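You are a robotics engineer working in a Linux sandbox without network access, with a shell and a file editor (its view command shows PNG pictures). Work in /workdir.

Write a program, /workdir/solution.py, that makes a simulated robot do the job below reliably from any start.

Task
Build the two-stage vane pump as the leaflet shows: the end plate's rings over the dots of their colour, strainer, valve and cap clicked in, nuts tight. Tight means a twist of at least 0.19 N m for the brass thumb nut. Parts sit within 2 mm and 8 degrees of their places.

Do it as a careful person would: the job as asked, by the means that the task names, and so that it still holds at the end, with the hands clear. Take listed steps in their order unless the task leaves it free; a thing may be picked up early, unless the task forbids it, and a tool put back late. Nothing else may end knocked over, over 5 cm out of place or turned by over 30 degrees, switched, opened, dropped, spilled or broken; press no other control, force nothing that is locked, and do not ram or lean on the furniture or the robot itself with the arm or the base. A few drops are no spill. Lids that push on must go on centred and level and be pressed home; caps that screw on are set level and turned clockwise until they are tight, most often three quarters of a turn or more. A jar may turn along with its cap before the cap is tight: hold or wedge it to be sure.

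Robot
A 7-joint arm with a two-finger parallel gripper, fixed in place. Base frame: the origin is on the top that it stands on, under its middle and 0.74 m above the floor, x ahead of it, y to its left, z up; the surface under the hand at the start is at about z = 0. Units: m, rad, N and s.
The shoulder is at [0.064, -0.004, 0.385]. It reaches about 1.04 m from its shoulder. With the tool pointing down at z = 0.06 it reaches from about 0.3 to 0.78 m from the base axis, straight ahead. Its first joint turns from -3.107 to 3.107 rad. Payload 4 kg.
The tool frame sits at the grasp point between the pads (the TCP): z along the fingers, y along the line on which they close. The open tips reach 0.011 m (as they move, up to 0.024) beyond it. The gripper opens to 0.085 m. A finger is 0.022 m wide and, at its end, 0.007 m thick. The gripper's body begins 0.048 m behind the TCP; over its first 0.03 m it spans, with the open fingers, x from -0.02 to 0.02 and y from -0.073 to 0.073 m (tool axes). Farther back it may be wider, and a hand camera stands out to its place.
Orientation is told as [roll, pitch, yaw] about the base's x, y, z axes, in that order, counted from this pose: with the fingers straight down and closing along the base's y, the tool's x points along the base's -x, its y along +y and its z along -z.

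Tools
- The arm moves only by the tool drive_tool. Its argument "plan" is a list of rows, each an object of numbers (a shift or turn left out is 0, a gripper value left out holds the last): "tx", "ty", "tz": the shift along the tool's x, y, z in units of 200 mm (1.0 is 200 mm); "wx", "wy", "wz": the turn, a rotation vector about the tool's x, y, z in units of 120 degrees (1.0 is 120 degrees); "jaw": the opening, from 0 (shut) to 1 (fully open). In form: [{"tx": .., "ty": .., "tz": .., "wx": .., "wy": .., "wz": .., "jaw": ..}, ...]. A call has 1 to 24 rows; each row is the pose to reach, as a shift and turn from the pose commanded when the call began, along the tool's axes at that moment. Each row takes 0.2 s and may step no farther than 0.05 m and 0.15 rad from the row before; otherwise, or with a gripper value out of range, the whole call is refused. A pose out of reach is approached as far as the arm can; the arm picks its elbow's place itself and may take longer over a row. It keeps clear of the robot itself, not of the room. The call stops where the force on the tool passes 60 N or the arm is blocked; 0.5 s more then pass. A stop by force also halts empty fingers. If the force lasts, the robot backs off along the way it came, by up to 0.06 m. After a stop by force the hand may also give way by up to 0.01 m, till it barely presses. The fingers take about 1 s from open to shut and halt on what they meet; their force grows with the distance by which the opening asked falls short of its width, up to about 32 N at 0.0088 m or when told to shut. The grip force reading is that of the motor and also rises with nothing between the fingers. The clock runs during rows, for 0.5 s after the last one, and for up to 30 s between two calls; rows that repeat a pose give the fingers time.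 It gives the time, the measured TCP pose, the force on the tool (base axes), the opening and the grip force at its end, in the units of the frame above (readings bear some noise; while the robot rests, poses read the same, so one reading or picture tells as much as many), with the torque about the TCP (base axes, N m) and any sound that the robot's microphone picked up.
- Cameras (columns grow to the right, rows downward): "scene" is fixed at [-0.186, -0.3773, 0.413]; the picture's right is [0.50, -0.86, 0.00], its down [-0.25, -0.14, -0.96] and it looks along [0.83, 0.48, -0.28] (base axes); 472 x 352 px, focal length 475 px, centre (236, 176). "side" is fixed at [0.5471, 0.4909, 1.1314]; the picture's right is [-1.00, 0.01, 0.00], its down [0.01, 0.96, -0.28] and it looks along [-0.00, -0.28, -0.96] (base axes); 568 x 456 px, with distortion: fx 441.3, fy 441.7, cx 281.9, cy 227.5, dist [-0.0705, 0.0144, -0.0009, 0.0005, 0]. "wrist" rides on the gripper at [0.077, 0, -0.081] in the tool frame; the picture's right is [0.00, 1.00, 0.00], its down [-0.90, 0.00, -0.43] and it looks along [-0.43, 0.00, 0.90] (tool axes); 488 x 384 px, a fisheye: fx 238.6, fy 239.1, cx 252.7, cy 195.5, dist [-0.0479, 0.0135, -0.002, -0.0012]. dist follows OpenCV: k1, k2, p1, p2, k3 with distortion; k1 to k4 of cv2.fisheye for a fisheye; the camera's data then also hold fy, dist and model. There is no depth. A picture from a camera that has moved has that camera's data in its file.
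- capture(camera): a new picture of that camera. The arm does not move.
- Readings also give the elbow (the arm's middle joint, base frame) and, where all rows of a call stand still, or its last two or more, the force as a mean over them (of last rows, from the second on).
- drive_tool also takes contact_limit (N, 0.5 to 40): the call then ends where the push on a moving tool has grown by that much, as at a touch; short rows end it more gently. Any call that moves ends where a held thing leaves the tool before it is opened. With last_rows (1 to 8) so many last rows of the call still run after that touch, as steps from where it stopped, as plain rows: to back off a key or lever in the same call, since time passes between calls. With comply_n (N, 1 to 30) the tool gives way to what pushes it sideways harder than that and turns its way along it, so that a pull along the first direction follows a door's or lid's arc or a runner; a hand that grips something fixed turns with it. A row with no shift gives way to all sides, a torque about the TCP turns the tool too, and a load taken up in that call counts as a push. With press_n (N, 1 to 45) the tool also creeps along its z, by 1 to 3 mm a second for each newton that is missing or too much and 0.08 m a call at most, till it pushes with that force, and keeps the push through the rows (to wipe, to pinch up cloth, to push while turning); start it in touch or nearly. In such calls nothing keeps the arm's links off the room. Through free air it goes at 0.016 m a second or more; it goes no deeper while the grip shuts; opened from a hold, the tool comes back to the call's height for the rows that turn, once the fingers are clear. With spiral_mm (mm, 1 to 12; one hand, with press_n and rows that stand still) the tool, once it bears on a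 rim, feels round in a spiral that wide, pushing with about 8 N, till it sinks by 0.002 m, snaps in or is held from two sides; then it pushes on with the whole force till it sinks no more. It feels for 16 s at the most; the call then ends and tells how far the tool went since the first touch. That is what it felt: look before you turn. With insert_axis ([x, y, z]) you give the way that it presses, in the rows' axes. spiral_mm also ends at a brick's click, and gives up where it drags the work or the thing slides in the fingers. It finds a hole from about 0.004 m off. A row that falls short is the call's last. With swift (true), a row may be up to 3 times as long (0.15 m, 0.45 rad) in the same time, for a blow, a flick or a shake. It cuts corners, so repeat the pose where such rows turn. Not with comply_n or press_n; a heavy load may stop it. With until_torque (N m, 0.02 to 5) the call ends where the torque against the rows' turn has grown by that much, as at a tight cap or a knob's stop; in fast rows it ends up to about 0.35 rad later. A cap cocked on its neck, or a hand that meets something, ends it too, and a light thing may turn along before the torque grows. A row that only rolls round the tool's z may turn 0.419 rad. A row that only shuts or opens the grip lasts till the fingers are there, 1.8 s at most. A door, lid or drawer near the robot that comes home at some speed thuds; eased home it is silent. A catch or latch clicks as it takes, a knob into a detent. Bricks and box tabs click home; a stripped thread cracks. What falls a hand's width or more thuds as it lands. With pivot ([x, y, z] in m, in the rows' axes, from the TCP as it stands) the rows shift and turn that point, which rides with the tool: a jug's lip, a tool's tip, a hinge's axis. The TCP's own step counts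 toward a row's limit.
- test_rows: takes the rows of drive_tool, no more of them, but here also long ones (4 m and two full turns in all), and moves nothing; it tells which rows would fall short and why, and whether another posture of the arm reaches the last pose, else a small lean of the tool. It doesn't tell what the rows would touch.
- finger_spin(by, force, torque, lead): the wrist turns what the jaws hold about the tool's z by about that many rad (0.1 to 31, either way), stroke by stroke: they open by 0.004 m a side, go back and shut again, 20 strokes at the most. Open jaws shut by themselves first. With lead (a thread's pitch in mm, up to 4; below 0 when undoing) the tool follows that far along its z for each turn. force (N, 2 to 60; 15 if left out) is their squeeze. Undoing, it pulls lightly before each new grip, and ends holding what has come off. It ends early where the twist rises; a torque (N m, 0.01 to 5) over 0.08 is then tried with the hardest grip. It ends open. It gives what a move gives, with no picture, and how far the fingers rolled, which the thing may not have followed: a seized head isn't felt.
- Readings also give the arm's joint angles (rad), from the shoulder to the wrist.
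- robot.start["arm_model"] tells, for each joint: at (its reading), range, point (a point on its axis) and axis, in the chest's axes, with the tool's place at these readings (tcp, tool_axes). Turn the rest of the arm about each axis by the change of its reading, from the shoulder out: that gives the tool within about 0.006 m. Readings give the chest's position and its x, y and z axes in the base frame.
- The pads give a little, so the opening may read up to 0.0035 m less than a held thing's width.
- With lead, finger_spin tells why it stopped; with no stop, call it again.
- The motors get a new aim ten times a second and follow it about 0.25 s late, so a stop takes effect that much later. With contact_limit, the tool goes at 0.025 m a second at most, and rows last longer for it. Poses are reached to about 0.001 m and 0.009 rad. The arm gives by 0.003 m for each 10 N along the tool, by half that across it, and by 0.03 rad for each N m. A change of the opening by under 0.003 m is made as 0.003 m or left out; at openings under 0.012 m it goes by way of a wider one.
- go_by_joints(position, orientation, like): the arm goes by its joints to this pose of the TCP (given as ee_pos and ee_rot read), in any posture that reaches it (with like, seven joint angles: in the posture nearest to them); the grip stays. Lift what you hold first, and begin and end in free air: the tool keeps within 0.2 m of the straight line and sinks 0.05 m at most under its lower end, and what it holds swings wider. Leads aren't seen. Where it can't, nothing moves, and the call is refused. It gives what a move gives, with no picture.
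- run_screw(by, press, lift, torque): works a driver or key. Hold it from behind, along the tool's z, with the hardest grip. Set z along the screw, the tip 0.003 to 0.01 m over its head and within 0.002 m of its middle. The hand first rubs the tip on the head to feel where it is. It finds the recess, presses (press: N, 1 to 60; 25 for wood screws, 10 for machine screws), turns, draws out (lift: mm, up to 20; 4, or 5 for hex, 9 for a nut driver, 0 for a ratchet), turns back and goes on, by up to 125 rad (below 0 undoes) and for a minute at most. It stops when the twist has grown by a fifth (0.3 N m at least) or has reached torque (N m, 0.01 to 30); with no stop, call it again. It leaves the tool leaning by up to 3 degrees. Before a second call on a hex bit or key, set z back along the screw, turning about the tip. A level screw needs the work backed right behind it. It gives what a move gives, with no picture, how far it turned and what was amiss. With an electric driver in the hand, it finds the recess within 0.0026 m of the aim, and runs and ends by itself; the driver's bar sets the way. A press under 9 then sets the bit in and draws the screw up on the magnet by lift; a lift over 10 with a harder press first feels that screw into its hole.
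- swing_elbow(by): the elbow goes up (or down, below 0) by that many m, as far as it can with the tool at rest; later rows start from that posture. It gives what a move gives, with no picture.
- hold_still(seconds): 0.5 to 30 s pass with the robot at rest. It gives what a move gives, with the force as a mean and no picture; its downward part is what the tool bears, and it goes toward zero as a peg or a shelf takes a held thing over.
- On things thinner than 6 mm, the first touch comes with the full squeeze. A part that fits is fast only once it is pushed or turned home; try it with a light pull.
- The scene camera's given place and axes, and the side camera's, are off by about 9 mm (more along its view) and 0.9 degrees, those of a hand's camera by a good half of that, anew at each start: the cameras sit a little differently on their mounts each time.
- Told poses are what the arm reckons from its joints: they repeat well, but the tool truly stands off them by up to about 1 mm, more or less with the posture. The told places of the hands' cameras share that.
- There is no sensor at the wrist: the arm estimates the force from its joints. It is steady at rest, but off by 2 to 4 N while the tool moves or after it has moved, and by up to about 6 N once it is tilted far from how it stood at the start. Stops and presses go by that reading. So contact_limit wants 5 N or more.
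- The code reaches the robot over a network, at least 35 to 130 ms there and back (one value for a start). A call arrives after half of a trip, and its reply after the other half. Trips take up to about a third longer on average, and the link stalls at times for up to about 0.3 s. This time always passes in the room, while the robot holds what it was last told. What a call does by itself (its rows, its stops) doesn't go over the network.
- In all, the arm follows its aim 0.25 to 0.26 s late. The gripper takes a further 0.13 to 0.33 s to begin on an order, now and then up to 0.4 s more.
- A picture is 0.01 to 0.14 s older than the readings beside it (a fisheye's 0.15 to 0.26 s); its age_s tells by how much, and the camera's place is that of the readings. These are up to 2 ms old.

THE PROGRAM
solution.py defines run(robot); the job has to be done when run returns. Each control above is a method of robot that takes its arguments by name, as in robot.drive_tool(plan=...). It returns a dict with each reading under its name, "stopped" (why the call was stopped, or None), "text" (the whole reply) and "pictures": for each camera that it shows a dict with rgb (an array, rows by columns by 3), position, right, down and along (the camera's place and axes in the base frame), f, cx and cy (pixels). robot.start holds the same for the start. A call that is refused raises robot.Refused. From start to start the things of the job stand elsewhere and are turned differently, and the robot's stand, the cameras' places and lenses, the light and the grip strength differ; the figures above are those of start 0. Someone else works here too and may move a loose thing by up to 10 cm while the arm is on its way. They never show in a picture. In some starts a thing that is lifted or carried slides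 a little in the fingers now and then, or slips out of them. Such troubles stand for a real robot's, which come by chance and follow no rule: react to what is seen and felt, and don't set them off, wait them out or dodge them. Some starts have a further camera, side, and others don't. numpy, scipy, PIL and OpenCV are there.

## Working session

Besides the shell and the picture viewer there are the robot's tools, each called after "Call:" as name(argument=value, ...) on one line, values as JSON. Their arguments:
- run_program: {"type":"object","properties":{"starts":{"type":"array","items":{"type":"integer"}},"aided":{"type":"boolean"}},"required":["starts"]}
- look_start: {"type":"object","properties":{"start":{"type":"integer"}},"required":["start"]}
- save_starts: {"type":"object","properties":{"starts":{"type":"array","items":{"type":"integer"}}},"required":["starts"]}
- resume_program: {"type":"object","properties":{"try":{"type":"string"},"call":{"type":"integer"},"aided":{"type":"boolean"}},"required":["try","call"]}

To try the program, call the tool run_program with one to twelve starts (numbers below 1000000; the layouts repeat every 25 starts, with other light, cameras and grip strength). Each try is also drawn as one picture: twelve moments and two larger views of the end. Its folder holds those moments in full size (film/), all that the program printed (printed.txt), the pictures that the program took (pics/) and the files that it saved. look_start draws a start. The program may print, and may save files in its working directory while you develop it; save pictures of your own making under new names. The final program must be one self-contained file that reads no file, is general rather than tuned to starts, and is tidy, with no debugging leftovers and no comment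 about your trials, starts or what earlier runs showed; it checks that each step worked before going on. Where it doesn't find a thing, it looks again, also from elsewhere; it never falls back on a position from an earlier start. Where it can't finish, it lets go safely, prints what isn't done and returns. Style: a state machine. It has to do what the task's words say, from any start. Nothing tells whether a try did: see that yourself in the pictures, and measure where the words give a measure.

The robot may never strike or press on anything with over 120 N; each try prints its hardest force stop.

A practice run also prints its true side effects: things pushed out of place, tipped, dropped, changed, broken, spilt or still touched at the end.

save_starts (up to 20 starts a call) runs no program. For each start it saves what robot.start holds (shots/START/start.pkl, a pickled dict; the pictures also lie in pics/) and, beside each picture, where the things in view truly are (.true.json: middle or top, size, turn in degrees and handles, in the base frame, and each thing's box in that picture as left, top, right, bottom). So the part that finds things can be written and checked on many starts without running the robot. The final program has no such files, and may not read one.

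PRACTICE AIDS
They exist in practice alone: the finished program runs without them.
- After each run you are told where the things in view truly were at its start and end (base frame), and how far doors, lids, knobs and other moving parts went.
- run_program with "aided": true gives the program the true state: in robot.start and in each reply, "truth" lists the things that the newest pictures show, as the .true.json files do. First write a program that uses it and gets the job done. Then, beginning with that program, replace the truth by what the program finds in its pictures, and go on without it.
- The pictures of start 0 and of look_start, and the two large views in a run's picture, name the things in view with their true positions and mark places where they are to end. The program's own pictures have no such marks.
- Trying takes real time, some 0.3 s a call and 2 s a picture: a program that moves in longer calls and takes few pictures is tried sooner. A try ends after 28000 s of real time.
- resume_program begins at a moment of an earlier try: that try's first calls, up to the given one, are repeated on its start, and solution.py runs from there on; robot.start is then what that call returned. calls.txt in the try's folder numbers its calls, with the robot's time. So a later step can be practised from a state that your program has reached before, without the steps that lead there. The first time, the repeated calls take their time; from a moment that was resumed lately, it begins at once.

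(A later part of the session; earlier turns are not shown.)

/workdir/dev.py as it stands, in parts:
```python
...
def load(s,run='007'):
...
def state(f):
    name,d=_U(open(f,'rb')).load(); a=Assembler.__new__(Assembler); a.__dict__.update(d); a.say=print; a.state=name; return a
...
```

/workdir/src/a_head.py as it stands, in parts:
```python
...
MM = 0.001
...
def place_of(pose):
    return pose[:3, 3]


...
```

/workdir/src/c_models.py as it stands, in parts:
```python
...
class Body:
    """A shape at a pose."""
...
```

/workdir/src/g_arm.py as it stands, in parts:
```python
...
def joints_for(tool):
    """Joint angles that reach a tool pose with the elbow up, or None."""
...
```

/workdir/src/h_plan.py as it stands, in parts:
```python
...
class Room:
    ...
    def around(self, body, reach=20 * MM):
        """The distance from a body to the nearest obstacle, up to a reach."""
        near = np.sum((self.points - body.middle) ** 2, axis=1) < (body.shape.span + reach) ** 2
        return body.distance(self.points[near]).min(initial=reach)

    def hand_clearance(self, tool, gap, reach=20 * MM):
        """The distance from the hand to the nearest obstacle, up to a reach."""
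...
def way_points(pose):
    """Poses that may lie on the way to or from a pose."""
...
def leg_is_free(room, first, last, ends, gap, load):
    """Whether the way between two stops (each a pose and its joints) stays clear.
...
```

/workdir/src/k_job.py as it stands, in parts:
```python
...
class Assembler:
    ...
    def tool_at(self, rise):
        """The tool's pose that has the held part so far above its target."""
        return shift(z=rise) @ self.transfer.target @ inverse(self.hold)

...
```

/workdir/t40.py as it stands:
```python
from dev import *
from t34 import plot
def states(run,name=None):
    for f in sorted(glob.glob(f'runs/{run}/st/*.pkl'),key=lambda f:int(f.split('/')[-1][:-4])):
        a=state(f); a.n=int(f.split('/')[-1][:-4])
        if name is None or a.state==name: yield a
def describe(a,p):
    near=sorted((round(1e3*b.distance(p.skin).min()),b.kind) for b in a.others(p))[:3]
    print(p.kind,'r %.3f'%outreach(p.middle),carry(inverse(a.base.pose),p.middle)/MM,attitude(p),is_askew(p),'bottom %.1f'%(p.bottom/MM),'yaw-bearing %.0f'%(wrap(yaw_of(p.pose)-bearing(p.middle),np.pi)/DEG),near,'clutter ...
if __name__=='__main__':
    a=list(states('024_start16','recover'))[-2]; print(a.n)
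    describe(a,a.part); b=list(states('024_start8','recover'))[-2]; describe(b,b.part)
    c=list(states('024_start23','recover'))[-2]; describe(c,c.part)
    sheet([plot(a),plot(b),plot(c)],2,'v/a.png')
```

View /workdir/v/kv.png

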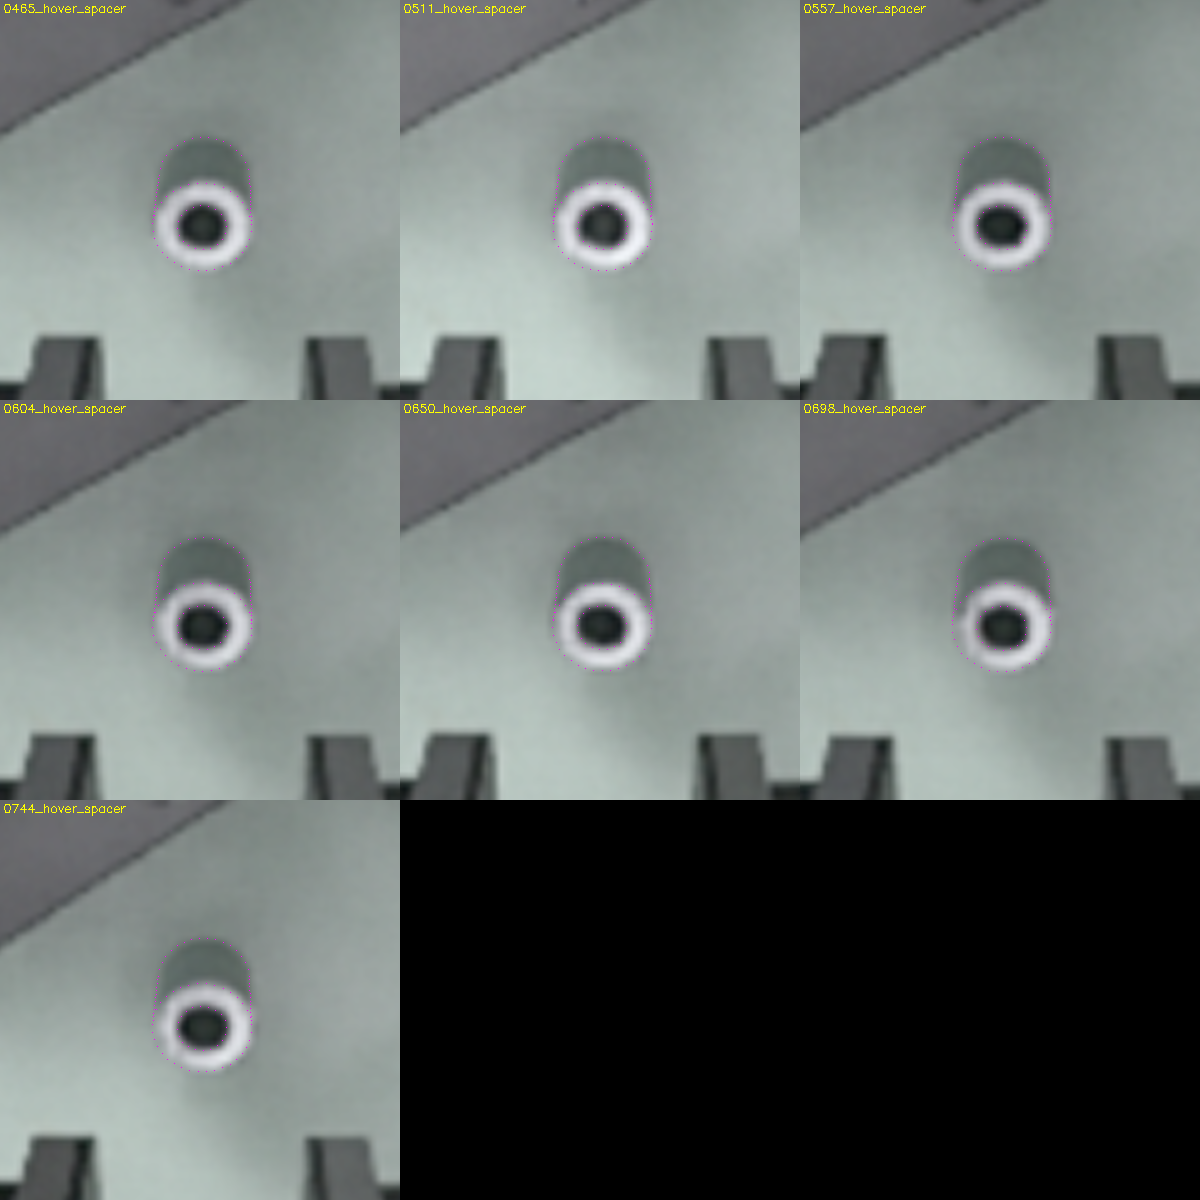

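```bash
cd /workdir; cat src/d_view.py
```

```text
# ---------------------------------------------------------------------------------------------
# Pictures and edge fitting
# ---------------------------------------------------------------------------------------------

LENS_REACH = 1.02          # rad off the axis up to which the fisheye gives a usable picture
HUES = {"teal": (13, 0.2), "blue": (-5, 0.45), "red": (-157, 0.6), "brown": (-171, 0.25),
        "brass": (166, 0.45)}   # each paint's hue (degrees) and its least strength
PAINTS = ["any", "grey", *HUES]
FULL_SCALE = {np.uint8: 255, np.int8: 127, np.int16: 8191}


def packed(values, kind):
    """Values of about the size of one as integers of some kind, to save memory."""
    return np.round(values * FULL_SCALE[kind]).astype(kind)


def unpacked(image):
    return image.astype(np.float32) / FULL_SCALE[image.dtype.type]


def sample(image, pixels):
    """Bilinear samples of a packed image at an array of pixels (at least two-dimensional)."""
    grid = np.ascontiguousarray(pixels, np.float32)
    return unpacked(cv2.remap(image, grid, None, cv2.INTER_LINEAR, borderMode=cv2.BORDER_REPLICATE))


class Camera:
    """The wrist camera: its lens, where it is said to sit and where it is found to sit."""

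    def __init__(self, picture, tool):
        self.focal = np.array([picture["f"], picture["fy"]])
        self.centre = np.array([picture["cx"], picture["cy"]])
        self.bend = np.concatenate([np.asarray(picture["dist"])[::-1], [1.0]])
        self.size = np.array(picture["rgb"].shape[1::-1])
        self.told_mount = inverse(tool) @ self.told_pose(picture)
        self.mount = self.told_mount

    @staticmethod
    def told_pose(picture):
        pose = shift(*picture["position"])
        axes = np.column_stack([picture["right"], picture["down"], picture["along"]])
        pose[:3, :3] = Rotation.from_matrix(axes).as_matrix()
        return pose

    def project(self, points):
        """The pixels of points given in the camera's frame."""
        radius = np.maximum(np.hypot(points[..., 0], points[..., 1]), 1e-9)
        angle = np.minimum(np.arctan2(radius, points[..., 2]), 1.6)
        scale = angle * np.polyval(self.bend, angle ** 2) / radius
        return self.centre + self.focal * points[..., :2] * scale[..., None]

    def rays(self, pixels):
        offset = (pixels - self.centre) / self.focal
        bent = np.maximum(np.linalg.norm(offset, axis=-1, keepdims=True), 1e-9)
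        angle = bent
        for _ in range(6):
            angle = bent / np.polyval(self.bend, angle ** 2)
        return np.concatenate([offset * np.sin(angle) / bent, np.cos(angle)], axis=-1)

    def shows(self, pixels):
        in_frame = np.all((pixels > 4) & (pixels < self.size - 5), axis=-1)
        offset = np.linalg.norm((pixels - self.centre) / self.focal, axis=-1)
        return in_frame & (offset < LENS_REACH)

    def hand_mask(self, gap, widen):
        """The pixels that the hand covers, widened by so many pixels."""
        mask = np.zeros(self.size[::-1], np.uint8)
        for body in hand_bodies(gap):
            for block in body.shape.solids[:5 if body.shape is HAND_BODY else None]:
                outline, _ = block.outline(8 * MM)
                outline = np.vstack([outline] + [[centre] for centre, _ in block.corners()])
                heights = np.linspace(max(block.low, -0.11), block.high, 4)
                points = np.vstack([raised(outline, z) for z in heights])
                points = carry(inverse(self.mount) @ body.pose, points)
                points = points[points[:, 2] > 10 * MM]
                if len(points) > 2 and block.at[0] < 50 * MM:
                    hull = cv2.convexHull(np.round(self.project(points) * 16).astype(np.int32))
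                    cv2.fillConvexPoly(mask, hull, 1, shift=4)
        return cv2.dilate(mask, np.ones((2 * widen + 1,) * 2, np.uint8)) > 0


class View:
    """One wrist picture with the tool's pose and the opening at that moment."""

    def __init__(self, camera, picture, gap):
        self.camera, self.gap = camera, gap
        self.tool = camera.told_pose(picture) @ inverse(camera.told_mount)
        image = cv2.GaussianBlur(picture["rgb"].astype(np.float32) / 255, (0, 0), 0.5)
        grain = image - cv2.GaussianBlur(image, (0, 0), 1.0)
        self.image = packed(image, np.int16)
        self.noise = max(float(np.median(np.abs(grain[60:220, 120:370]))), 0.0012)

    @property
    def pose(self):
        return self.tool @ self.camera.mount

    @property
    def eye(self):
        return place_of(self.pose)

    @cached_property
    def hand(self):
        return [Body("hand", self.tool, PALM)] + [Body("hand", self.tool @ piece.pose, piece.shape)
                                                  for piece in hand_bodies(self.gap)[1:]]

    @cached_property
    def usable(self):
        pixels = plan_grid((-0.5, -0.5), self.camera.size - 0.5, 1.0)
        return packed(self.camera.shows(pixels) & ~self.camera.hand_mask(self.gap, 3), np.uint8)

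    @cached_property
    def tones(self):
        """Brightness, greenness and blueness (log ratios), each less that of the bench nearby."""
        red, green, blue = np.moveaxis(np.log(unpacked(self.image) + 0.04), 2, 0)
        tones = np.dstack([(red + green + blue) / 3, green - (red + blue) / 2, blue - red])
        smooth, usable = cv2.GaussianBlur(tones, (0, 0), 1.5), self.usable > 0
        greenest = usable & (smooth[..., 1] > np.percentile(smooth[usable, 1], 75))
        usual = np.median(smooth[greenest], axis=0)
        bench = usable & np.all(np.abs(smooth - usual)[..., 1:] < (0.055, 0.08), axis=2)
        bench = cv2.erode(bench.astype(np.float32), np.ones((3, 3)))[..., None]
        sums = np.dstack([tones * bench, bench])
        sums = cv2.GaussianBlur(sums, (0, 0), 6) + 0.05 * cv2.GaussianBlur(sums, (0, 0), 20)
        return packed(tones - (sums[..., :3] + 1e-4 * usual) / (sums[..., 3:] + 1e-4), np.int16)

    @cached_property
    def paints(self):
        """For each pixel, how much it looks like anything but the bench, and like each paint."""
        light, green, blue = np.moveaxis(cv2.GaussianBlur(unpacked(self.tones), (0, 0), 0.6), 2, 0)
        strange = np.sqrt((green / 0.06) ** 2 + (blue / 0.15) ** 2
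                          + (np.maximum(np.abs(light) - 0.15, 0) / 0.35) ** 2)
        strange = np.clip(1.5 * strange - 0.5, 0, 1)
        hue, strength = np.arctan2(green + 0.05, blue) / DEG, np.hypot(green + 0.05, blue)
        paints = {"any": strange, "grey": strange * np.clip(2 - np.abs(blue) / 0.12, 0, 1)}
        for name, (middle, least) in HUES.items():
            paints[name] = (np.clip(1.8 - np.abs(wrap(hue - middle, 360)) / 8, 0, 1)
                            * np.clip(2 * strength / least - 1, 0, 1))
        return np.dstack([packed(paints[name], np.uint8) for name in PAINTS])

    def project(self, points):
        return self.camera.project(carry(inverse(self.pose), points))

    def at_height(self, pixels, height):
        """Where the rays through pixels meet a level plane."""
        rays = self.camera.rays(np.asarray(pixels, float)) @ self.pose[:3, :3].T
        return self.eye + rays * (height - self.eye[2]) / np.minimum(rays[..., 2:], -1e-3)

    def sees(self, points, others=()):
        """Which points are in the picture and hidden neither by the hand nor by other bodies."""
        pixels = self.project(points)
        seen = self.camera.shows(pixels)
        if not seen.any():
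            return seen
        free = sample(self.usable, pixels[None])[0] == 1
        for bodies, margin, doubted in ((self.hand, 0.8 * MM, ~free), (others, 0.3 * MM, True)):
            for body in bodies:
                asked = seen & doubted
                if asked.any():
                    seen[asked] = ~body.hides(points[asked], self.eye, margin)
        return seen

    def edge_points(self, body, others=()):
        """The points and tangents (in the body's frame) of the edges that this view shows."""
        eye = carry(inverse(body.pose), self.eye)
        points, tangents = body.shape.edges(eye)
        seen = ~body.shape.hides(points, eye)
        seen[seen] = self.sees(carry(body.pose, points[seen]), others)
        return points[seen], tangents[seen]

    def edge_steps(self, pixels, normals, reach):
        """For each pixel, how far along its normal the likeliest edge lies, and its strength."""
        offsets = np.arange(-reach - 1.5, reach + 1.6, 0.5)
        across = pixels[:, None] + offsets[:, None] * normals[:, None]
        along = (normals[:, ::-1] * [-1, 1])[:, None]
        profile = sum(sample(self.image, across + k * along) for k in (-1, 0, 1)) / 3
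        slope = np.linalg.norm(profile[:, 2:] - profile[:, :-2], axis=2)
        before, here, after = slope[:, :-2], slope[:, 1:-1], slope[:, 2:]
        offsets = offsets[2:-2]
        merit = np.sqrt(here) * (here >= before) * (here > after) / (1 + (offsets / reach) ** 2)
        best = (np.arange(len(pixels)), merit.argmax(axis=1))
        bend = np.minimum(before[best] - 2 * here[best] + after[best], -1e-6)
        step = offsets[best[1]] + np.clip(0.25 * (before[best] - after[best]) / bend, -0.25, 0.25)
        strength = np.clip(here[best] / (8 * self.noise) - 0.4, 0, 1) * (merit[best] > 0)
        return step, strength


PALM = Shape(*HAND_BODY.solids[:3], step=50)


@dataclass
class Fit:
    """The outcome of an edge fit; support is the share of the shown edges that were found."""
    values: np.ndarray
    support: float
    count: int
    spread: np.ndarray


def pixels_and_normals(camera, pose, points, tangents):
    pixels = camera.project(carry(pose, points))
    along = camera.project(carry(pose, points + 0.2 * MM * tangents)) - pixels
    length = np.maximum(np.linalg.norm(along, axis=1, keepdims=True), 1e-9)
    return pixels, along[:, ::-1] * [-1, 1] / length


def fit_edges(sightings, doubt, reaches, values):
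    """Finds the values that lay model edges on picture edges.

    A sighting is (view, points, tangents, placing); placing(values) is the pose of the points in
    the camera's frame.  The values are expected to lie within their doubt of zero.
    Each round looks for edges as many pixels to each side as its reach.
    """
    sightings = [s for s in sightings if len(s[1]) > 3]
    doubt = np.asarray(doubt, float)
    if not sightings:
        return Fit(values, 0.0, 0, doubt)
    for reach in reaches:
        slopes, steps, strengths = [], [], []
        for view, points, tangents, placing in sightings:
            pixels, normals = pixels_and_normals(view.camera, placing(values), points, tangents)
            step, strength = view.edge_steps(pixels, normals, reach)
            moved = np.stack([carry(placing(values + 1e-3 * change), points)
                              for change in np.diag(doubt)])
            slopes.append(np.sum((view.camera.project(moved) - pixels) * normals, axis=2).T * 1e3)
            steps.append(step)
            strengths.append(strength)
        slope, step, strength = np.vstack(slopes), np.hstack(steps), np.hstack(strengths)
        change = np.zeros(len(doubt))
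        for width in np.array([0.8, 0.5, 0.35, 0.3]) * reach:
            weight = strength / (1 + ((step - slope @ change) / width) ** 2) ** 2
            normal = slope.T @ (slope * weight[:, None]) + np.eye(len(doubt))
            change = np.linalg.solve(normal, slope.T @ (weight * step) - values / doubt)
        values = values + change * doubt
    found = strength * np.exp(-0.5 * ((step - slope @ change) / 0.6) ** 2)
    return Fit(values, found.mean(), len(found), np.sqrt(np.diag(np.linalg.inv(normal))) * doubt)


WIDE, NARROW = (6, 5, 4, 3, 2), (2.5, 2, 1.5, 1.5)


def refine(body, views, others=(), doubt=(5, 5, 0, 0, 0, 8), rounds=(WIDE, NARROW), axes=None):
    """Moves a body onto its edges in the views and returns the fit.

    The doubt is that of its shift (mm) and its turn about its middle (degrees), along the base's
    axes or those of the given pose; a zero holds that freedom.
    """
    doubt = np.array(doubt) * np.repeat([MM, DEG], 3)
    free = np.eye(6)[:, doubt > 0]
    frame = np.eye(4) if axes is None else axes.copy()
    frame[:3, 3] = body.middle
    first = body.pose
    gone = np.zeros(free.shape[1])

    def moved(values):
        return frame @ nudge(free @ values) @ inverse(frame) @ first

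    for reaches in rounds:
        sightings = [(view, *view.edge_points(body, others),
                      lambda values, back=inverse(view.pose): back @ moved(values))
                     for view in views]
        fit = fit_edges(sightings, doubt[doubt > 0], reaches, gone)
        gone = fit.values
        body.pose = moved(gone)
    return fit


def calibrate(base, views, rounds=((8, 6, 5), WIDE, NARROW)):
    """Finds the camera's true mount, and the base's place, from views all round the base."""
    camera = views[0].camera
    doubt = np.array([6 * MM] * 3 + [DEG] * 3 + [10 * MM, 10 * MM, MM, 0.1 * DEG, 0.1 * DEG, 3 * DEG])
    first = level_pose(*place_of(base.pose)[:2], 0, yaw_of(base.pose))
    camera.mount, base.pose, values = camera.told_mount, first, np.zeros(12)

    def placing(view):
        return lambda x: (inverse(view.tool @ camera.told_mount @ nudge(x[:6]))
                          @ first @ nudge(x[6:]))

    for reaches in rounds:
        sightings = [(view, *view.edge_points(base), placing(view)) for view in views]
        fit = fit_edges(sightings, doubt, reaches, values)
        values = fit.values
        camera.mount, base.pose = camera.told_mount @ nudge(values[:6]), first @ nudge(values[6:])
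    return fit
```

```bash
cd /workdir; cat > t50.py <<'E'
import glob,re,numpy as np
R=[]
for f in glob.glob('runs/0[23]*/log.txt'):
    if int(f.split('/')[1][:3])<24: continue
    for l in open(f):
        m=re.search(r'\[(\d+) .*hover (.*) sup ([\d.]+) n (\d+) merit ([\d.]+).*true\[(.*)\] tilt (\d+)',l)
        if m: R.append((f.split('/')[1],int(m[1]),m[2],float(m[3]),int(m[4]),float(m[5]),np.linalg.norm(np.array(m[6].split(),float)),int(m[7])))
print(len(R))
for r in sorted(R,key=lambda r:r[5]):
    if r[5]<0.3 or r[6]>4.5: print(r[:6],round(r[6],1),r[7])
E
python3 t50.py | head -70
```

```text
661
('033_start23', 453, 'valve', 0.26, 135, 0.0) 91.1 90
('033_start4', 191, 'tall vane', 0.31, 86, 0.0) 24.1 12
('033_start4', 579, 'strainer', 0.09, 136, 0.0) 41.1 90
('031_start12', 239, 'short stator', 0.16, 251, 0.0) 248.3 0
('024_start16', 324, 'short stator', 0.17, 266, 0.0) 251.2 0
('024_start4', 492, 'cap', 0.0, 0, 0.0) 0.6 0
('024_start4', 538, 'cap', 0.0, 0, 0.0) 1.1 0
('024_start4', 584, 'cap', 0.0, 0, 0.0) 1.1 0
('024_start4', 630, 'cap', 0.0, 0, 0.0) 1.4 0
('024_start4', 676, 'cap', 0.0, 0, 0.0) 0.5 0
('024_start4', 722, 'cap', 0.0, 0, 0.0) 2.5 0
('024_start4', 768, 'cap', 0.0, 0, 0.0) 1.2 0
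('024_start20', 366, 'short vane', 0.0, 0, 0.0) 1.5 0
('031_start7', 61, 'tall rotor', 0.11, 255, 0.0) 68.9 0
('033_start24', 514, 'valve', 0.22, 111, 0.0) 79.8 90
('031_start13', 85, 'tall stator', 0.18, 277, 0.0) 68.0 0
('024_start0', 260, 'short stator', 0.2, 266, 0.0) 299.5 0
('033_start4', 86, 'tall stator', 0.12, 278, 0.04) 83.5 0
('033_start22', 511, 'spacer', 0.68, 100, 0.07) 1.0 0
('033_start22', 557, 'spacer', 0.65, 100, 0.08) 1.1 0
('033_start22', 698, 'spacer', 0.73, 100, 0.08) 1.2 0
('033_start22', 650, 'spacer', 0.65, 100, 0.09) 1.1 0
('033_start22', 604, 'spacer', 0.67, 100, 0.11) 1.0 0
('033_start22', 465, 'spacer', 0.7, 100, 0.13) 0.9 0
('033_start22', 744, 'spacer', 0.67, 100, 0.13) 1.0 0
('033_start4', 158, 'tall vane', 0.49, 83, 0.22) 5.0 0
('024_start1', 353, 'cap', 0.42, 188, 0.22) 1.1 0
('024_start1', 455, 'strainer', 0.46, 117, 0.22) 3.6 90
('033_start23', 364, 'short vane', 0.72, 60, 0.23) 1.7 0
('031_start13', 361, 'cap', 0.65, 200, 0.23) 0.7 90
('033_start8', 75, 'short vane', 0.63, 127, 0.26) 1.2 0
('024_start23', 343, 'short vane', 0.84, 79, 0.29) 1.0 0
('033_start24', 721, 'nut', 0.63, 104, 0.58) 254.2 0
('024_start20', 829, 'nut', 0.64, 103, 0.6) 449.8 0
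('031_start10', 677, 'nut', 0.66, 103, 0.62) 214.6 0
('024_start3', 487, 'nut', 0.65, 103, 0.62) 80.8 0
('031_start14', 612, 'nut', 0.65, 103, 0.62) 355.8 0
('031_start7', 749, 'nut', 0.7, 104, 0.64) 368.3 0
('033_start24', 700, 'nut', 0.7, 103, 0.66) 210.1 0
('031_start10', 660, 'nut', 0.72, 102, 0.68) 354.6 0
('033_start16', 721, 'nut', 0.73, 103, 0.68) 417.3 0
('031_start13', 669, 'nut', 0.74, 102, 0.68) 178.6 0
('031_start13', 651, 'nut', 0.73, 103, 0.7) 420.2 0
```

```bash
cd /workdir; cat > t51.py <<'E'
import glob,re,numpy as np,collections
S=collections.defaultdict(list);E=collections.defaultdict(list)
for f in glob.glob('runs/03*/log.txt'):
    for l in open(f):
        m=re.search(r'\] seat (.*) sup ([\d.]+) n (\d+) merit ([\d.]+)',l)
        if m: S[m[1]].append((float(m[4]),float(m[2])))
        m=re.search(r'\] empty (.*) sup ([\d.]+) n (\d+) merit ([\d.]+)',l)
        if m: E[m[1]].append((float(m[4]),float(m[2])))
for k in S: print(k,'seat',sorted(S[k])[:5],'empty',sorted(E[k])[-3:])
E
python3 t51.py; grep -h 'surveyed' runs/03*/log.txt | grep -o "spacer 0.[0-9]*" | sort | tr '\n' ' '; grep 'surveyed' runs/03*/log.txt | grep -v 'missing \[\]' | cut -c1-220
```

```text
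tall rotor seat [(0.22, 0.58), (0.23, 0.6), (0.24, 0.64), (0.24, 0.64), (0.24, 0.71)] empty []
tall stator seat [(0.43, 0.77), (0.43, 0.78), (0.44, 0.81), (0.45, 0.8), (0.45, 0.83)] empty [(0.05, 0.28), (0.11, 0.47), (0.12, 0.5)]
tall vane seat [(0.0, 0.0), (0.0, 0.0), (0.0, 0.0), (0.0, 0.0), (0.0, 0.0)] empty [(0.0, 0.78), (0.0, 0.79), (0.0, 1.0)]
middle plate seat [(0.24, 0.59), (0.25, 0.6), (0.25, 0.6), (0.26, 0.61), (0.26, 0.63)] empty [(0.23, 0.75), (0.24, 0.74), (0.24, 0.75)]
short rotor seat [(0.29, 0.56), (0.32, 0.55), (0.32, 0.56), (0.32, 0.59), (0.34, 0.66)] empty [(0.14, 0.26), (0.15, 0.27), (0.16, 0.3)]
short stator seat [(0.38, 0.8), (0.39, 0.76), (0.41, 0.81), (0.42, 0.85), (0.42, 0.87)] empty [(0.18, 0.33), (0.2, 0.4), (0.21, 0.38)]
short vane seat [(0.17, 0.34), (0.19, 0.37), (0.19, 0.42), (0.24, 0.59), (0.25, 0.45)] empty [(0.0, 0.85), (0.0, 0.85), (0.01, 0.6)]
end plate seat [(0.37, 0.58), (0.37, 0.62), (0.38, 0.63), (0.39, 0.64), (0.4, 0.65)] empty [(0.0, 0.51), (0.0, 0.53), (0.0, 0.56)]
cap seat [(0.28, 0.53), (0.3, 0.55), (0.3, 0.56), (0.3, 0.57), (0.31, 0.56)] empty [(0.04, 0.2), (0.04, 0.2), (0.05, 0.21)]
valve seat [(0.46, 0.51), (0.5, 0.55), (0.5, 0.55), (0.5, 0.56), (0.51, 0.56)] empty [(0.12, 0.27), (0.13, 0.29), (0.14, 0.28)]
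strainer seat [(0.22, 0.64), (0.23, 0.55), (0.23, 0.56), (0.23, 0.64), (0.24, 0.57)] empty [(0.19, 0.47), (0.2, 0.51), (0.2, 0.52)]
spacer seat [(0.14, 0.45), (0.15, 0.59), (0.16, 0.71), (0.17, 0.56), (0.18, 0.59)] empty [(0.04, 0.23), (0.04, 0.28), (0.05, 0.31)]
nut seat [(0.43, 0.5), (0.48, 0.6), (0.49, 0.56), (0.5, 0.6), (0.52, 0.62)] empty [(0.0, 0.33), (0.0, 0.34), (0.0, 0.34)]
spacer 0.27 spacer 0.30 spacer 0.33 spacer 0.33 spacer 0.33 spacer 0.34 spacer 0.34 spacer 0.34 spacer 0.36 spacer 0.37 spacer 0.37 spacer 0.38 spacer 0.38 spacer 0.38 spacer 0.39 spacer 0.39 spacer 0.39 spacer 0.39 spacer 0.39 spacer 0.39 spacer 0.40 spacer 0.40 spacer 0.40 spacer 0.40 runs/031_start12/log.txt:   [282 464s] surveyed 13 missing ['spacer'] ['short stator 0.62 lying', 'short vane 0.39 standing', 'strainer 0.38 lying']
runs/031_start9/log.txt:   [542 938s] surveyed 13 missing ['strainer'] []
runs/031_start9/log.txt:   [584 1024s] surveyed 13 missing ['strainer'] []
runs/031_start9/log.txt:   [626 1110s] surveyed 13 missing ['strainer'] []
runs/031_start9/log.txt:   [668 1194s] surveyed 13 missing ['strainer'] []
runs/031_start9/log.txt:   [710 1279s] surveyed 13 missing ['strainer'] []
runs/031_start9/log.txt:   [752 1366s] surveyed 13 missing ['strainer'] ['spacer 0.39 standing']
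runs/032_start9/log.txt:   [707 1357s] surveyed 13 missing ['strainer'] []
```

```bash
cd /workdir; for s in 21 23 24 16 17 4; do echo "== $s"; grep -n -B4 -A1 TROUBLE runs/033_start$s/log.txt | grep -v '^--' | sed -e 's/stopped in row [0-9]*: the force on the tool changed by as much as was asked; the commanded pose now lies on the row.s line, as far along as the tool got/TOUCH/g' -e 's/  */ /g' | grep -v -e '-\(approach\|grasp\|bring\|insert\|check\|recover\) ' | cut -c1-190; done
```

```text
== 21
14- [60 136s] hover short vane sup 0.52 n 78 merit 0.44 [0.1 0.2 0. ] [-0. 0. -1.1] true[0.7 1.3 0.4] tilt 0
16- [63 142s] gripped 5.2/4.9 35.2 [-9.76 0. 25.66] [-0.5 -0.4 0.7]
18: [65 144s] TROUBLE there is no free way 
== 23
13- [61 135s] shown 1.00
14- [61 135s] hover tall rotor sup 0.70 n 282 merit 0.60 [ 0.7 -0.3 -0. ] [-0. 0. -0.2] true[-1.3 -1.8 0.7] tilt 0
16- [65 141s] gripped 36.0/35.6 27.7 [-2.96 -0. 29.52] [ 0.4 -2.1 -1.9]
17: [67 143s] TROUBLE the tall rotor didn't come up stopped in row 3: the held thing left the tool; the commanded pose is now the measured one
238- [448 771s] plan valve hold [13.35 0. 22.44] up [-1. -0. -0.] False 0.035
239- [453 784s] shown 1.00
240- [453 784s] hover valve sup 0.26 n 135 merit 0.00 [-1.5 0.6 0. ] [-0. 0. -1.1] true[-89.3 -17.8 1. ] tilt 90
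241: [453 784s] TROUBLE the valve isn't where it was 
== 24
78- [169 289s] shown 1.00
79- [169 289s] hover middle plate sup 0.75 n 228 merit 0.63 [-0. -0.3 -0. ] [-0. -0. 0.2] true[ 0.1 -0.6 0. ] tilt 0
81- [172 296s] gripped 54.0/53.8 36.7 [-0.08 -0. 21.54] [ 0.2 -0.1 1.3]
82: [173 297s] TROUBLE the middle plate didn't come up stopped in row 3: the held thing left the tool; the commanded pose is now the measured one
117- [263 481s] down [ 0.9 0.3 12.2] [-0.8 -0.3 0.9] TOUCH
118- [265 499s] spiral [ 0.5 0.9 11.9] [-8.8 0.9 0.8] 
119- [266 500s] down [ 0.9 0.8 11.9] [-2.4 0.7 1.4] TOUCH
120- [268 508s] spiral [ 1. 0. 12.2] [ 0.1 -0.4 -1.7] 
121: [268 508s] TROUBLE the short rotor doesn't go in 
243- [436 777s] gripped 16.0/16.8 37.7 [-8.88 0. 30.83] [-1.4 1. 2.3]
245- refused 3 [ 0.63 0.64 -0.16 2. 0.2 0.52 0.36] [ 0.28 0.5 0. 2.38 1.22 -0.79 -0.31]
246: [442 796s] TROUBLE the arm was stopped on its way heard: thud | stopped in row 17: the held thing left the tool; the commanded pose is now the measured one
263- [507 936s] plan valve hold [ 0. 0. 33.79] up [-0. 0. -1.] True 0.035
264- [514 950s] shown 1.00
265- [514 950s] hover valve sup 0.22 n 111 merit 0.00 [-2.4 1.2 -0. ] [-0. -0. 0.] true[37.7 70.3 -2.6] tilt 90
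266: [514 950s] TROUBLE the valve isn't where it was 
== 16
30- [84 163s] hover tall stator sup 0.80 n 278 merit 0.66 [ 0.6 -0. 0. ] [ 0. 0. -0.3] true[ 0.6 -0.3 1.2] tilt 0
32- [87 168s] gripped 54.0/53.8 44.6 [-0.9 -0. 25.91] [-0.5 -0.6 2. ]
34: [91 175s] TROUBLE the arm was stopped on its way heard: thud | stopped in row 8: the held thing left the tool; the commanded pose is now the measured one
57- [166 318s] shown 0.92
58- [166 318s] hover tall vane sup 0.76 n 82 merit 0.55 [-0.9 0.1 -0. ] [ 0. 0. -0.2] true[-0.1 -0.3 1.2] tilt 0
60- [171 325s] gripped 4.8/4.9 42.3 [-3.95 0. 41.27] [ 0.8 -0.4 0.3]
61: [173 328s] TROUBLE the tall vane didn't come up stopped in row 3: the held thing left the tool; the commanded pose is now the measured one
== 17
222- [386 658s] shown 1.00
223- [386 658s] hover valve sup 0.79 n 112 merit 0.66 [0.4 0.3 0. ] [-0. -0. 0.] true[ 0.7 -0.1 0.7] tilt 0
225- [389 663s] gripped 0.0/16.8 23.9 [-0.48 0. 33.28] [-3.2 0.2 -0.3]
226: [390 664s] TROUBLE the fingers haven't got the valve 
== 4
30- [81 171s] plan tall stator hold [-0.01 0.02 25.45] up [ 0. -0. -1.] True 0.072
31- [86 180s] shown 1.00
32- [86 180s] hover tall stator sup 0.12 n 278 merit 0.04 [ 1.3 1.2 -0. ] [ 0. -0. 2.4] true[ 64.2 -53.4 1.3] tilt 0
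33: [86 180s] TROUBLE the tall stator isn't where it was 
72- [187 373s] plan tall vane hold [ 4. 0. 41.41] up [-0. 0. -1.] True 0.023
73- [191 383s] shown 0.82
74- [191 383s] hover tall vane sup 0.31 n 86 merit 0.00 [-2.8 -1.6 0. ] [ 0. -0. 3.6] true[ 7. -22.9 2.3] tilt 12
75: [191 383s] TROUBLE the tall vane isn't where it was 
287- [573 1074s] plan strainer hold [ 0. 0. 34.04] up [-0. 0. -1.] True 0.035
288- [579 1086s] shown 1.00
289- [579 1086s] hover strainer sup 0.09 n 136 merit 0.00 [ 0.4 -1.3 -0. ] [ 0. -0. 0.] true[ 3.5 -40.9 -0.9] tilt 90
290: [579 1086s] TROUBLE the strainer isn't where it was 
```

```bash
cd /workdir; f(){ sed -n "$2p" runs/033_start$1/log.txt | sed -e 's/stopped in row [0-9]*: the force on the tool changed by as much as was asked; the commanded pose now lies on the row.s line, as far along as the tool got/TOUCH/g' -e 's/  */ /g' | grep -v -e '^\(approach\|grasp\|bring\|insert\|check\|recover\) ' | cut -c1-170; }; echo 17; f 17 205,242; echo 21; f 21 10,32; echo 23; grep -n -i "60 N\|passes\|blocked" runs/033_start23/log.txt | cut -c1-250 | head; head -c 1500 runs/033_start23/printed.txt; sed -n 1,3p runs/033_start23/calls.txt | cut -c1-200
```

```text
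17
 [360 602s] seat cap sup 0.65 n 189 merit 0.35 [0.3 0.6 1. ] [ 0. 0. -0.] true[ 0.5 0.2 -0.3] tilt 0
 [360 602s] empty valve sup 0.22 n 86 merit 0.10
choose [360 602s real 713 cpu 110] valve
 [360 602s] plan valve hold [-12.1 0. 27.57] up [ 0.91 0. -0.42] False 0.035
 [365 614s] shown 1.00
 [365 614s] hover valve sup 0.76 n 124 merit 0.70 [-0.4 0.5 0. ] [ 0. 0. -0.1] true[-0.2 0. 1.3] tilt 90
 [369 620s] gripped 16.4/16.8 31.1 [-11.73 0. 27.46] [-1.5 0.5 0.4]
 [376 638s] hand valve sup 0.85 n 73 [-0.2 -0.4 -0.7] [-0. -0.1 -0. ] true[-0.1 -0.3 0.7] tilt 0
set_down [376 638s real 732 cpu 113] valve
 [378 641s] set down 0.28527790948730264 [-3.2 -0.6 3.6]
choose [380 643s real 735 cpu 113] valve
 [380 643s] plan valve hold [ 0. 0. 33.79] up [-0. 0. -1.] True 0.035
 [386 658s] shown 1.00
 [386 658s] hover valve sup 0.79 n 112 merit 0.66 [0.4 0.3 0. ] [-0. -0. 0.] true[ 0.7 -0.1 0.7] tilt 0
 [389 663s] gripped 0.0/16.8 23.9 [-0.48 0. 33.28] [-3.2 0.2 -0.3]
 [390 664s] TROUBLE the fingers haven't got the valve 
survey [394 671s real 743 cpu 114] valve
 [434 731s] surveyed 13 missing [] ['spacer 0.39 standing']
choose [434 731s real 820 cpu 136] valve
 [434 731s] plan valve hold [ 0.01 -0.01 33.79] up [-0. 0. -1.] True 0.035
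 [439 761s] shown 1.00
 [439 761s] hover valve sup 0.82 n 112 merit 0.67 [0.5 0.1 0. ] [-0. -0. 0.] true[0.7 0.8 0.5] tilt 0
 [442 766s] gripped 16.0/16.8 30.4 [ 0.12 -0. 34.04] [-2.8 -0.5 1.2]
 [447 774s] hand valve sup 0.38 n 83 [ 0.5 -0.3 -0.1] [-0. -0.1 -0. ] true[-0.1 0.5 1. ] tilt 0
 [452 778s] settled [-0.4 -0.1 12. ] [-2. -0.4 0. ]
 [453 780s] down [ 0.7 -0.4 6.7] [-2.5 -0.1 2.7] TOUCH
click [453 780s real 856 cpu 138] valve
21
choose [56 98s real 424 cpu 82] tall rotor
 [56 98s] plan short vane hold [-10. 0. 25.91] up [-0. 0. -1.] False 0.023
 [60 136s] shown 1.00
 [60 136s] hover short vane sup 0.52 n 78 merit 0.44 [0.1 0.2 0. ] [-0. 0. -1.1] true[0.7 1.3 0.4] tilt 0
 [63 142s] gripped 5.2/4.9 35.2 [-9.76 0. 25.66] [-0.5 -0.4 0.7]
 [65 144s] TROUBLE there is no free way 
put_away [66 145s real 660 cpu 177] tall rotor
 [71 155s] hand short vane sup 0.48 n 7 [-0.1 -0. -0.3] [-0. -0. 0.] true[1.1 1. 0.7] tilt 1
set_down [71 155s real 665 cpu 177] tall rotor
 [73 158s] set down 0.645121602987833 [-0.2 0.8 0.7]
choose [75 160s real 667 cpu 177] tall rotor
 [75 160s] plan tall rotor hold [ 0. -0. 29.41] up [-0. 0. -1.] True 0.054
 [79 174s] shown 1.00
 [79 174s] hover tall rotor sup 0.62 n 277 merit 0.50 [-0.3 -0. 0. ] [ 0. -0. 0.1] true[-0.1 0.8 0.7] tilt 0
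 [82 179s] gripped 36.0/35.6 37.7 [ 0.29 -0. 29.89] [-0.7 1.7 1.3]
23
311:   [603 1046s] on top [ 0.03 -1.    0.95] [-0.7  1.9  5.4] stops so far: 1, the hardest at 60 N
327:   [627 1082s] down [ 1.  -0.7  0.7] [-4.5  1.6  1.3] stops so far: 1, the hardest at 60 N
343:   [651 1113s] down [ 0.9 -0.4  1.3] [ 0.5  0.  -2. ] stops so far: 1, the hardest at 60 N | stopped in row 7: the force on the tool changed by as much as was asked; the commanded pose now lies on the row's line, as far along as the tool got
359:   [672 1142s] down [ 0.2 -0.4 11.9] [ 0.   0.3 -2.6] stops so far: 1, the hardest at 60 N | stopped in row 3: the force on the tool changed by as much as was asked; the commanded pose now lies on the row's line, as far along as the tool got
360:   [674 1147s] spiral [ 1.5 -0.6  5.9] [ 2.  -0.6 -5.1] stops so far: 1, the hardest at 60 N
361:   [675 1148s] down [ 1.5 -0.6  5.9] [ 1.2 -0.2 -3.1] stops so far: 1, the hardest at 60 N | stopped in row 2: the force on the tool changed by as much as was asked; the commanded pose now lies on the row's line, as far along as the tool got
363:   [676 1214s] spin 2.1 stops so far: 1, the hardest at 60 N | fingers rolled: 16.232 | strokes: 6
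364:   [677 1287s] spin -0.6 stops so far: 1, the hardest at 60 N | fingers rolled: 15.708 | strokes: 6
365:   [678 1327s] spin -2.1 stops so far: 1, the hardest at 60 N | fingers rolled: 5.62 | strokes: 4 | stopped: the twist at the wrist rose to the torque asked for
366:   [679 1340s] spin -1.9 stops so far: 1, the hardest at 60 N | fingers rolled: 0.035 | strokes: 2 | stopped: the twist at the wrist rose to the torque asked for
grasp: the tall rotor didn't come up
approach: the valve isn't where it was
1 1.0 s drive_tool
2 1.0 s capture
3 17.2 s go_by_joints
```

```bash
cd /workdir; export OMP_NUM_THREADS=1 OPENBLAS_NUM_THREADS=1; sed -n 288,314p runs/033_start23/log.txt | sed -e 's/stopped in row [0-9]*: the force on the tool changed by as much as was asked; the commanded pose now lies on the row.s line, as far along as the tool got/TOUCH/g' -e 's/  */ /g' | cut -c1-200; cat > t49.py <<'E'
from t40 import *
for n in (386,): 
    a=state(f'runs/033_start17/st/{n}.pkl'); print(a.part.middle)
a=state(f'runs/033_start17/st/434.pkl'); print([b.middle for b in a.things if b.kind=='valve'])
a=state('runs/033_start21/st/65.pkl'); arm=a.arm; print(a.state,arm.joints,place_of(arm.tool),a.transfer.target[:3,3],a.part.middle,a.base.middle)
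room=a.room(a.part); load=Body(a.part.kind,a.hold); goal=a.tool_at(20*MM)
print(room.hand_clearance(arm.aim,arm.gap)/MM,room.around(Body(load.kind,arm.aim@load.pose))/MM,room.hand_clearance(goal,arm.gap)/MM,joints_for(goal),joints_for(arm.aim))
for p in way_points(arm.aim): print(place_of(p),joints_for(p), joints_for(p) is not None and leg_is_free(room,(arm.aim,arm.joints),(p,joints_for(p)),(arm.aim,p),arm.gap,load))
print()
for p in way_points(goal): print(place_of(p),joints_for(p), joints_for(p) is not None and leg_is_free(room,(p,joints_for(p)),(goal,joints_for(goal)),(arm.aim,goal),arm.gap,load))
E
python3 t49.py
```

```text
 [563 984s] shown 1.00
 [563 984s] hover strainer sup 0.66 n 138 merit 0.53 [-0.5 -0.9 -0. ] [ 0. -0. 0.2] true[ 0.5 -0.5 0.9] tilt 90
grasp [563 984s real 1075 cpu 198] strainer
 [566 990s] gripped 16.8/16.8 27.4 [ 0.38 0. 31.57] [ 0.1 -1.1 -4.6]
bring [568 992s real 1078 cpu 198] strainer
 [572 1005s] hand strainer sup 0.48 n 95 [-0.2 -0.3 -0.3] [-0. -0.4 0. ] true[-2.4 -0.5 -0.3] tilt 0
set_down [572 1005s real 1087 cpu 198] strainer
 [574 1008s] set down 0.8941356700317457 [ 0.1 0.5 -4.1]
choose [576 1011s real 1089 cpu 198] strainer
approach [576 1011s real 1090 cpu 199] strainer
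 [576 1011s] plan strainer hold [ 0. 0. 34.04] up [-0. 0. -1.] True 0.035
 [580 1017s] shown 1.00
 [580 1017s] hover strainer sup 0.65 n 138 merit 0.42 [-0.5 0.2 0. ] [-0. 0. -0.] true[-0.5 -1.5 0.3] tilt 0
grasp [580 1017s real 1093 cpu 200] strainer
 [583 1022s] gripped 16.8/16.8 27.9 [-0.06 0. 33.56] [ 0. -1.7 -3.9]
bring [585 1024s real 1095 cpu 200] strainer
 [590 1032s] hand strainer sup 0.46 n 98 [-0.9 -0.3 -0.6] [-0. -0.9 -0. ] true[-0.5 -0. -0.1] tilt 0
insert [590 1032s real 1099 cpu 200] strainer
 [595 1036s] settled [ 0.1 -0.5 12.1] [ 0.2 -0.7 -3.7]
 [596 1038s] down [ 0.4 -0.5 7.8] [ 0.6 -0.6 -2.6] TOUCH
click [596 1038s real 1104 cpu 200] strainer
 [598 1040s] press [ 1.4 -1. 0. ] [0.6, -1.7, -2.5] [ 0.7 -1.7 -3.1] 
push_home [598 1040s real 1112 cpu 200] strainer
 [603 1046s] on top [ 0.03 -1. 0.95] [-0.7 1.9 5.4] stops so far: 1, the hardest at 60 N
 [605 1048s] pushed [-0.67 -0.4 -0.05] [-3.3, 2.4, 39.3] heard: snap
check [606 1050s real 1130 cpu 200] strainer
 [609 1052s] seat strainer sup 0.67 n 121 merit 0.27 [ 0.2 -0.2 1.3] [ 0. -0. 0.] true[-1.2 -0.7 -1.1] tilt 0
[0.44 0.27 0.01]
[array([0.41, 0.31, 0.01])]
recover [ 0.25  0.84  0.04  1.75 -0.05  0.55 -1.43] [0.53 0.11 0.09] [ 0.45  0.25 -0.  ] [0.52 0.12 0.02] [0.52 0.17 0.07]
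16.270244673220645 20.0 20.0 None [ 0.23  0.84  0.    1.75 -0.    0.55 -1.48]
[0.53 0.11 0.17] [ 0.23  0.69  0.    1.72  0.    0.74 -1.48] True
[0.53 0.11 0.1 ] [ 0.23  0.82  0.    1.75 -0.    0.58 -1.48] True
[0.53 0.11 0.14] [ 0.23  0.74  0.    1.74  0.    0.67 -1.48] True
[0.53 0.11 0.18] [ 0.23  0.67  0.    1.71  0.    0.77 -1.48] True
[0.53 0.11 0.22] [ 0.23  0.6   0.    1.67  0.    0.87 -1.48] True
[0.53 0.11 0.28] [ 0.23  0.52  0.    1.59  0.    1.03 -1.48] True
[0.53 0.11 0.36] [ 0.23  0.44  0.    1.44  0.    1.26 -1.48] True
[0.58 0.12 0.16] [ 0.23  0.8   0.    1.49  0.    0.85 -1.48] True
[0.58 0.12 0.26] [ 0.23  0.67  0.    1.39  0.    1.09 -1.48] True
[0.47 0.1  0.3 ] [0.23 0.37 0.   1.76 0.   1.01 0.  ] False
[0.35 0.07 0.3 ] [0.23 0.12 0.   2.11 0.   0.91 0.  ] False
[0.41 0.08 0.18] [0.23 0.48 0.   2.11 0.   0.55 0.  ] False

[0.45 0.25 0.13] None False
[0.45 0.25 0.1 ] None False
[0.45 0.25 0.14] None False
[0.45 0.25 0.18] None False
[0.45 0.25 0.22] None False
[0.45 0.25 0.28] None False
[0.45 0.25 0.36] None False
[0.5  0.28 0.16] None False
[0.5  0.28 0.26] None FalseTraceback (most recent call last):
  File "/workdir/t49.py", line 10, in <module>
    for p in way_points(goal): print(place_of(p),joints_for(p), joints_for(p) is not None and leg_is_free(room,(p,joints_for(p)),(goal,joints_for(goal)),(arm.aim,goal),arm.gap,load))
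                                                                                              ~~~~~~~~~~~^^^^^^^^^^^^^^^^^^^^^^^^^^^^^^^^^^^^^^^^^^^^^^^^^^^^^^^^^^^^^^^^^^^^^^^^^^^^
  File "/workdir/src/h_plan.py", line 120, in leg_is_free
    count = 4 + int(np.abs(last_joints - joints).max() * 8 + apart(start, end) / (30 * MM))
                           ~~~~~~~~~~~~^~~~~~~~
TypeError: unsupported operand type(s) for -: 'NoneType' and 'float'
```

```bash
cd /workdir; python3 -c "
import pickle
d=pickle.load(open('shots/0/start.pkl','rb'))['arm_model']
print(d.keys())
for k,v in d.items():
    if isinstance(v,(list,dict)) and len(v)==7: print(k,[j['range'] if isinstance(j,dict) else j for j in (v.values() if isinstance(v,dict) else v)])
"; cat ed.py; cat t15.py; grep -n "joints_for\|is_straight\|find_route" src/*.py x_*.py | grep -v "^src/h_plan\|^src/g_arm"
```

```text
dict_keys(['at', 'range', 'point', 'axis', 'slides', 'tcp', 'tool_axes'])
at [0.77231, 0.49114, -0.13282, 1.51372, 0.06807, 1.14232, 2.2246]
range [[-3.05433, 3.05433], [-2.19911, 2.19911], [-3.05433, 3.05433], [0.03491, 2.53073], [-3.05433, 3.05433], [-2.04204, 2.04204], [-3.05433, 3.05433]]
point [[0.06, 0.0, -0.1283], [0.0638, -0.0039, 0.0], [0.1393, 0.0608, 0.1855], [0.2054, 0.1341, 0.3715], [0.3155, 0.2886, 0.2851], [0.3739, 0.3653, 0.2409], [0.3735, 0.3653, 0.0735]]
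axis [[0.0, 0.0, 1.0], [-0.6978, 0.7163, 0.0], [-0.3378, -0.3291, -0.8818], [-0.7753, 0.6285, 0.0624], [-0.552, -0.7224, 0.4165], [-0.7944, 0.6074, 0.0006], [0.0011, 0.0005, 1.0]]
slides [False, False, False, False, False, False, False]
def sub(p,*pairs):
    p='/workdir/'+p; s=open(p).read()
    for a,b in zip(pairs[::2],pairs[1::2]):
        assert s.count(a)==1,(p,a,s.count(a)); s=s.replace(a,b)
    open(p,'w').write(s)
def between(p,a,b,new):
    """replace from the start of a up to (not including) b"""
    p='/workdir/'+p; s=open(p).read(); assert s.count(a)==1,(a,s.count(a)); i=s.index(a); j=s.index(b,i) if b else len(s)
    open(p,'w').write(s[:i]+new+s[j:])
from dev import *
def test(s,verbose):
    d=pickle.load(open(f'v/scene{s}.pkl' if s.isdigit() else s,'rb'))
    a=Assembler.__new__(Assembler); a.stand=Body('robot stand',np.eye(4)); a.base=Body('base',d['base']); a.built=[]; a.steps=leaflet_steps(); a.part=a.transfer=None; a.plans=0; a.bumps=[]
    a.leaflet=Body('leaflet',d['leaflet']); a.things=[Body(*t) for t in d['things']]; a.unchecked=[b for b in a.things if b.kind not in (*FIXTURES,'tall rotor')]; a.clutter=[d['clutter']]; a.floor=d['base'][2,3]
    a.say=print; out=[]; n=0; T0=time.process_time()
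    while a.steps:
        t0=time.process_time(); st=a.steps[0]; n+=1; a.plans=0; a.bumps=[]
        try:
            if n>6: raise Trouble('LOOP '+st.kind)
            nxt=a.choose()
        except Trouble as e: out.append(f'!!{e} {time.process_time()-t0:.0f}s'); a.steps.pop(0); n=0; continue
        if nxt==a.make_room:
            out.append('ROOM')
            try: nxt=a.make_room()
            except Trouble as e: out.append(f'!!{e} {time.process_time()-t0:.0f}s'); a.steps.pop(0); n=0; continue
        if nxt==a.approach: a.part.pose=a.transfer.source
        p=a.part; dt=time.process_time()-t0; dt=f' ({dt:.0f}s)' if dt>3 else ''
        if nxt==a.drag: out.append(f'{p.kind} r{outreach(p.middle):.2f} drag {np.linalg.norm(a.pull.way):.2f} lean {np.arcsin(a.pull.hook[2,0])/DEG:.0f}{dt}'); p.pose=shift(*a.pull.way)@p.pose; continue
        tr=a.transfer; T=p.pose@inverse(tr.hold); U=tr.target@inverse(tr.hold); l1,l2=np.arcsin(T[2,0])/DEG,np.arcsin(U[2,0])/DEG
        if verbose: print(p.kind,tr.goal.on_pump,'r %.2f'%outreach(p.middle),'hold',place_of(tr.hold)/MM,'lean %.0f %.0f'%(l1,l2),'yaw %.0f'%(wrap(yaw_of(U)-a.far_yaw())/DEG),joints_for(T),dt)
        if not tr.goal.on_pump or abs(l1)>1 or dt: out.append(f"{p.kind} {'' if tr.goal.on_pump else attitude(Body(p.kind,tr.target))[0].upper()}{l1:.0f}/{l2:.0f}{dt}")
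        p.pose=tr.target
        if tr.goal.on_pump: a.transfer=None; p.pose=shift(z=-st.fall*MM)@p.pose; a.things.remove(p); a.built.append(p); a.steps.pop(0); n=0
    print(s,'%.0fs'%(time.process_time()-T0),'; '.join(out),flush=True)
for s in sys.argv[1:]: test(s,len(sys.argv)==2)
src/k_job.py:141:        route = find_route(room, arm.aim, arm.joints, goal, arm.gap, load)
src/k_job.py:154:                    and strain(joints_for(tool)) < 2.6):
```

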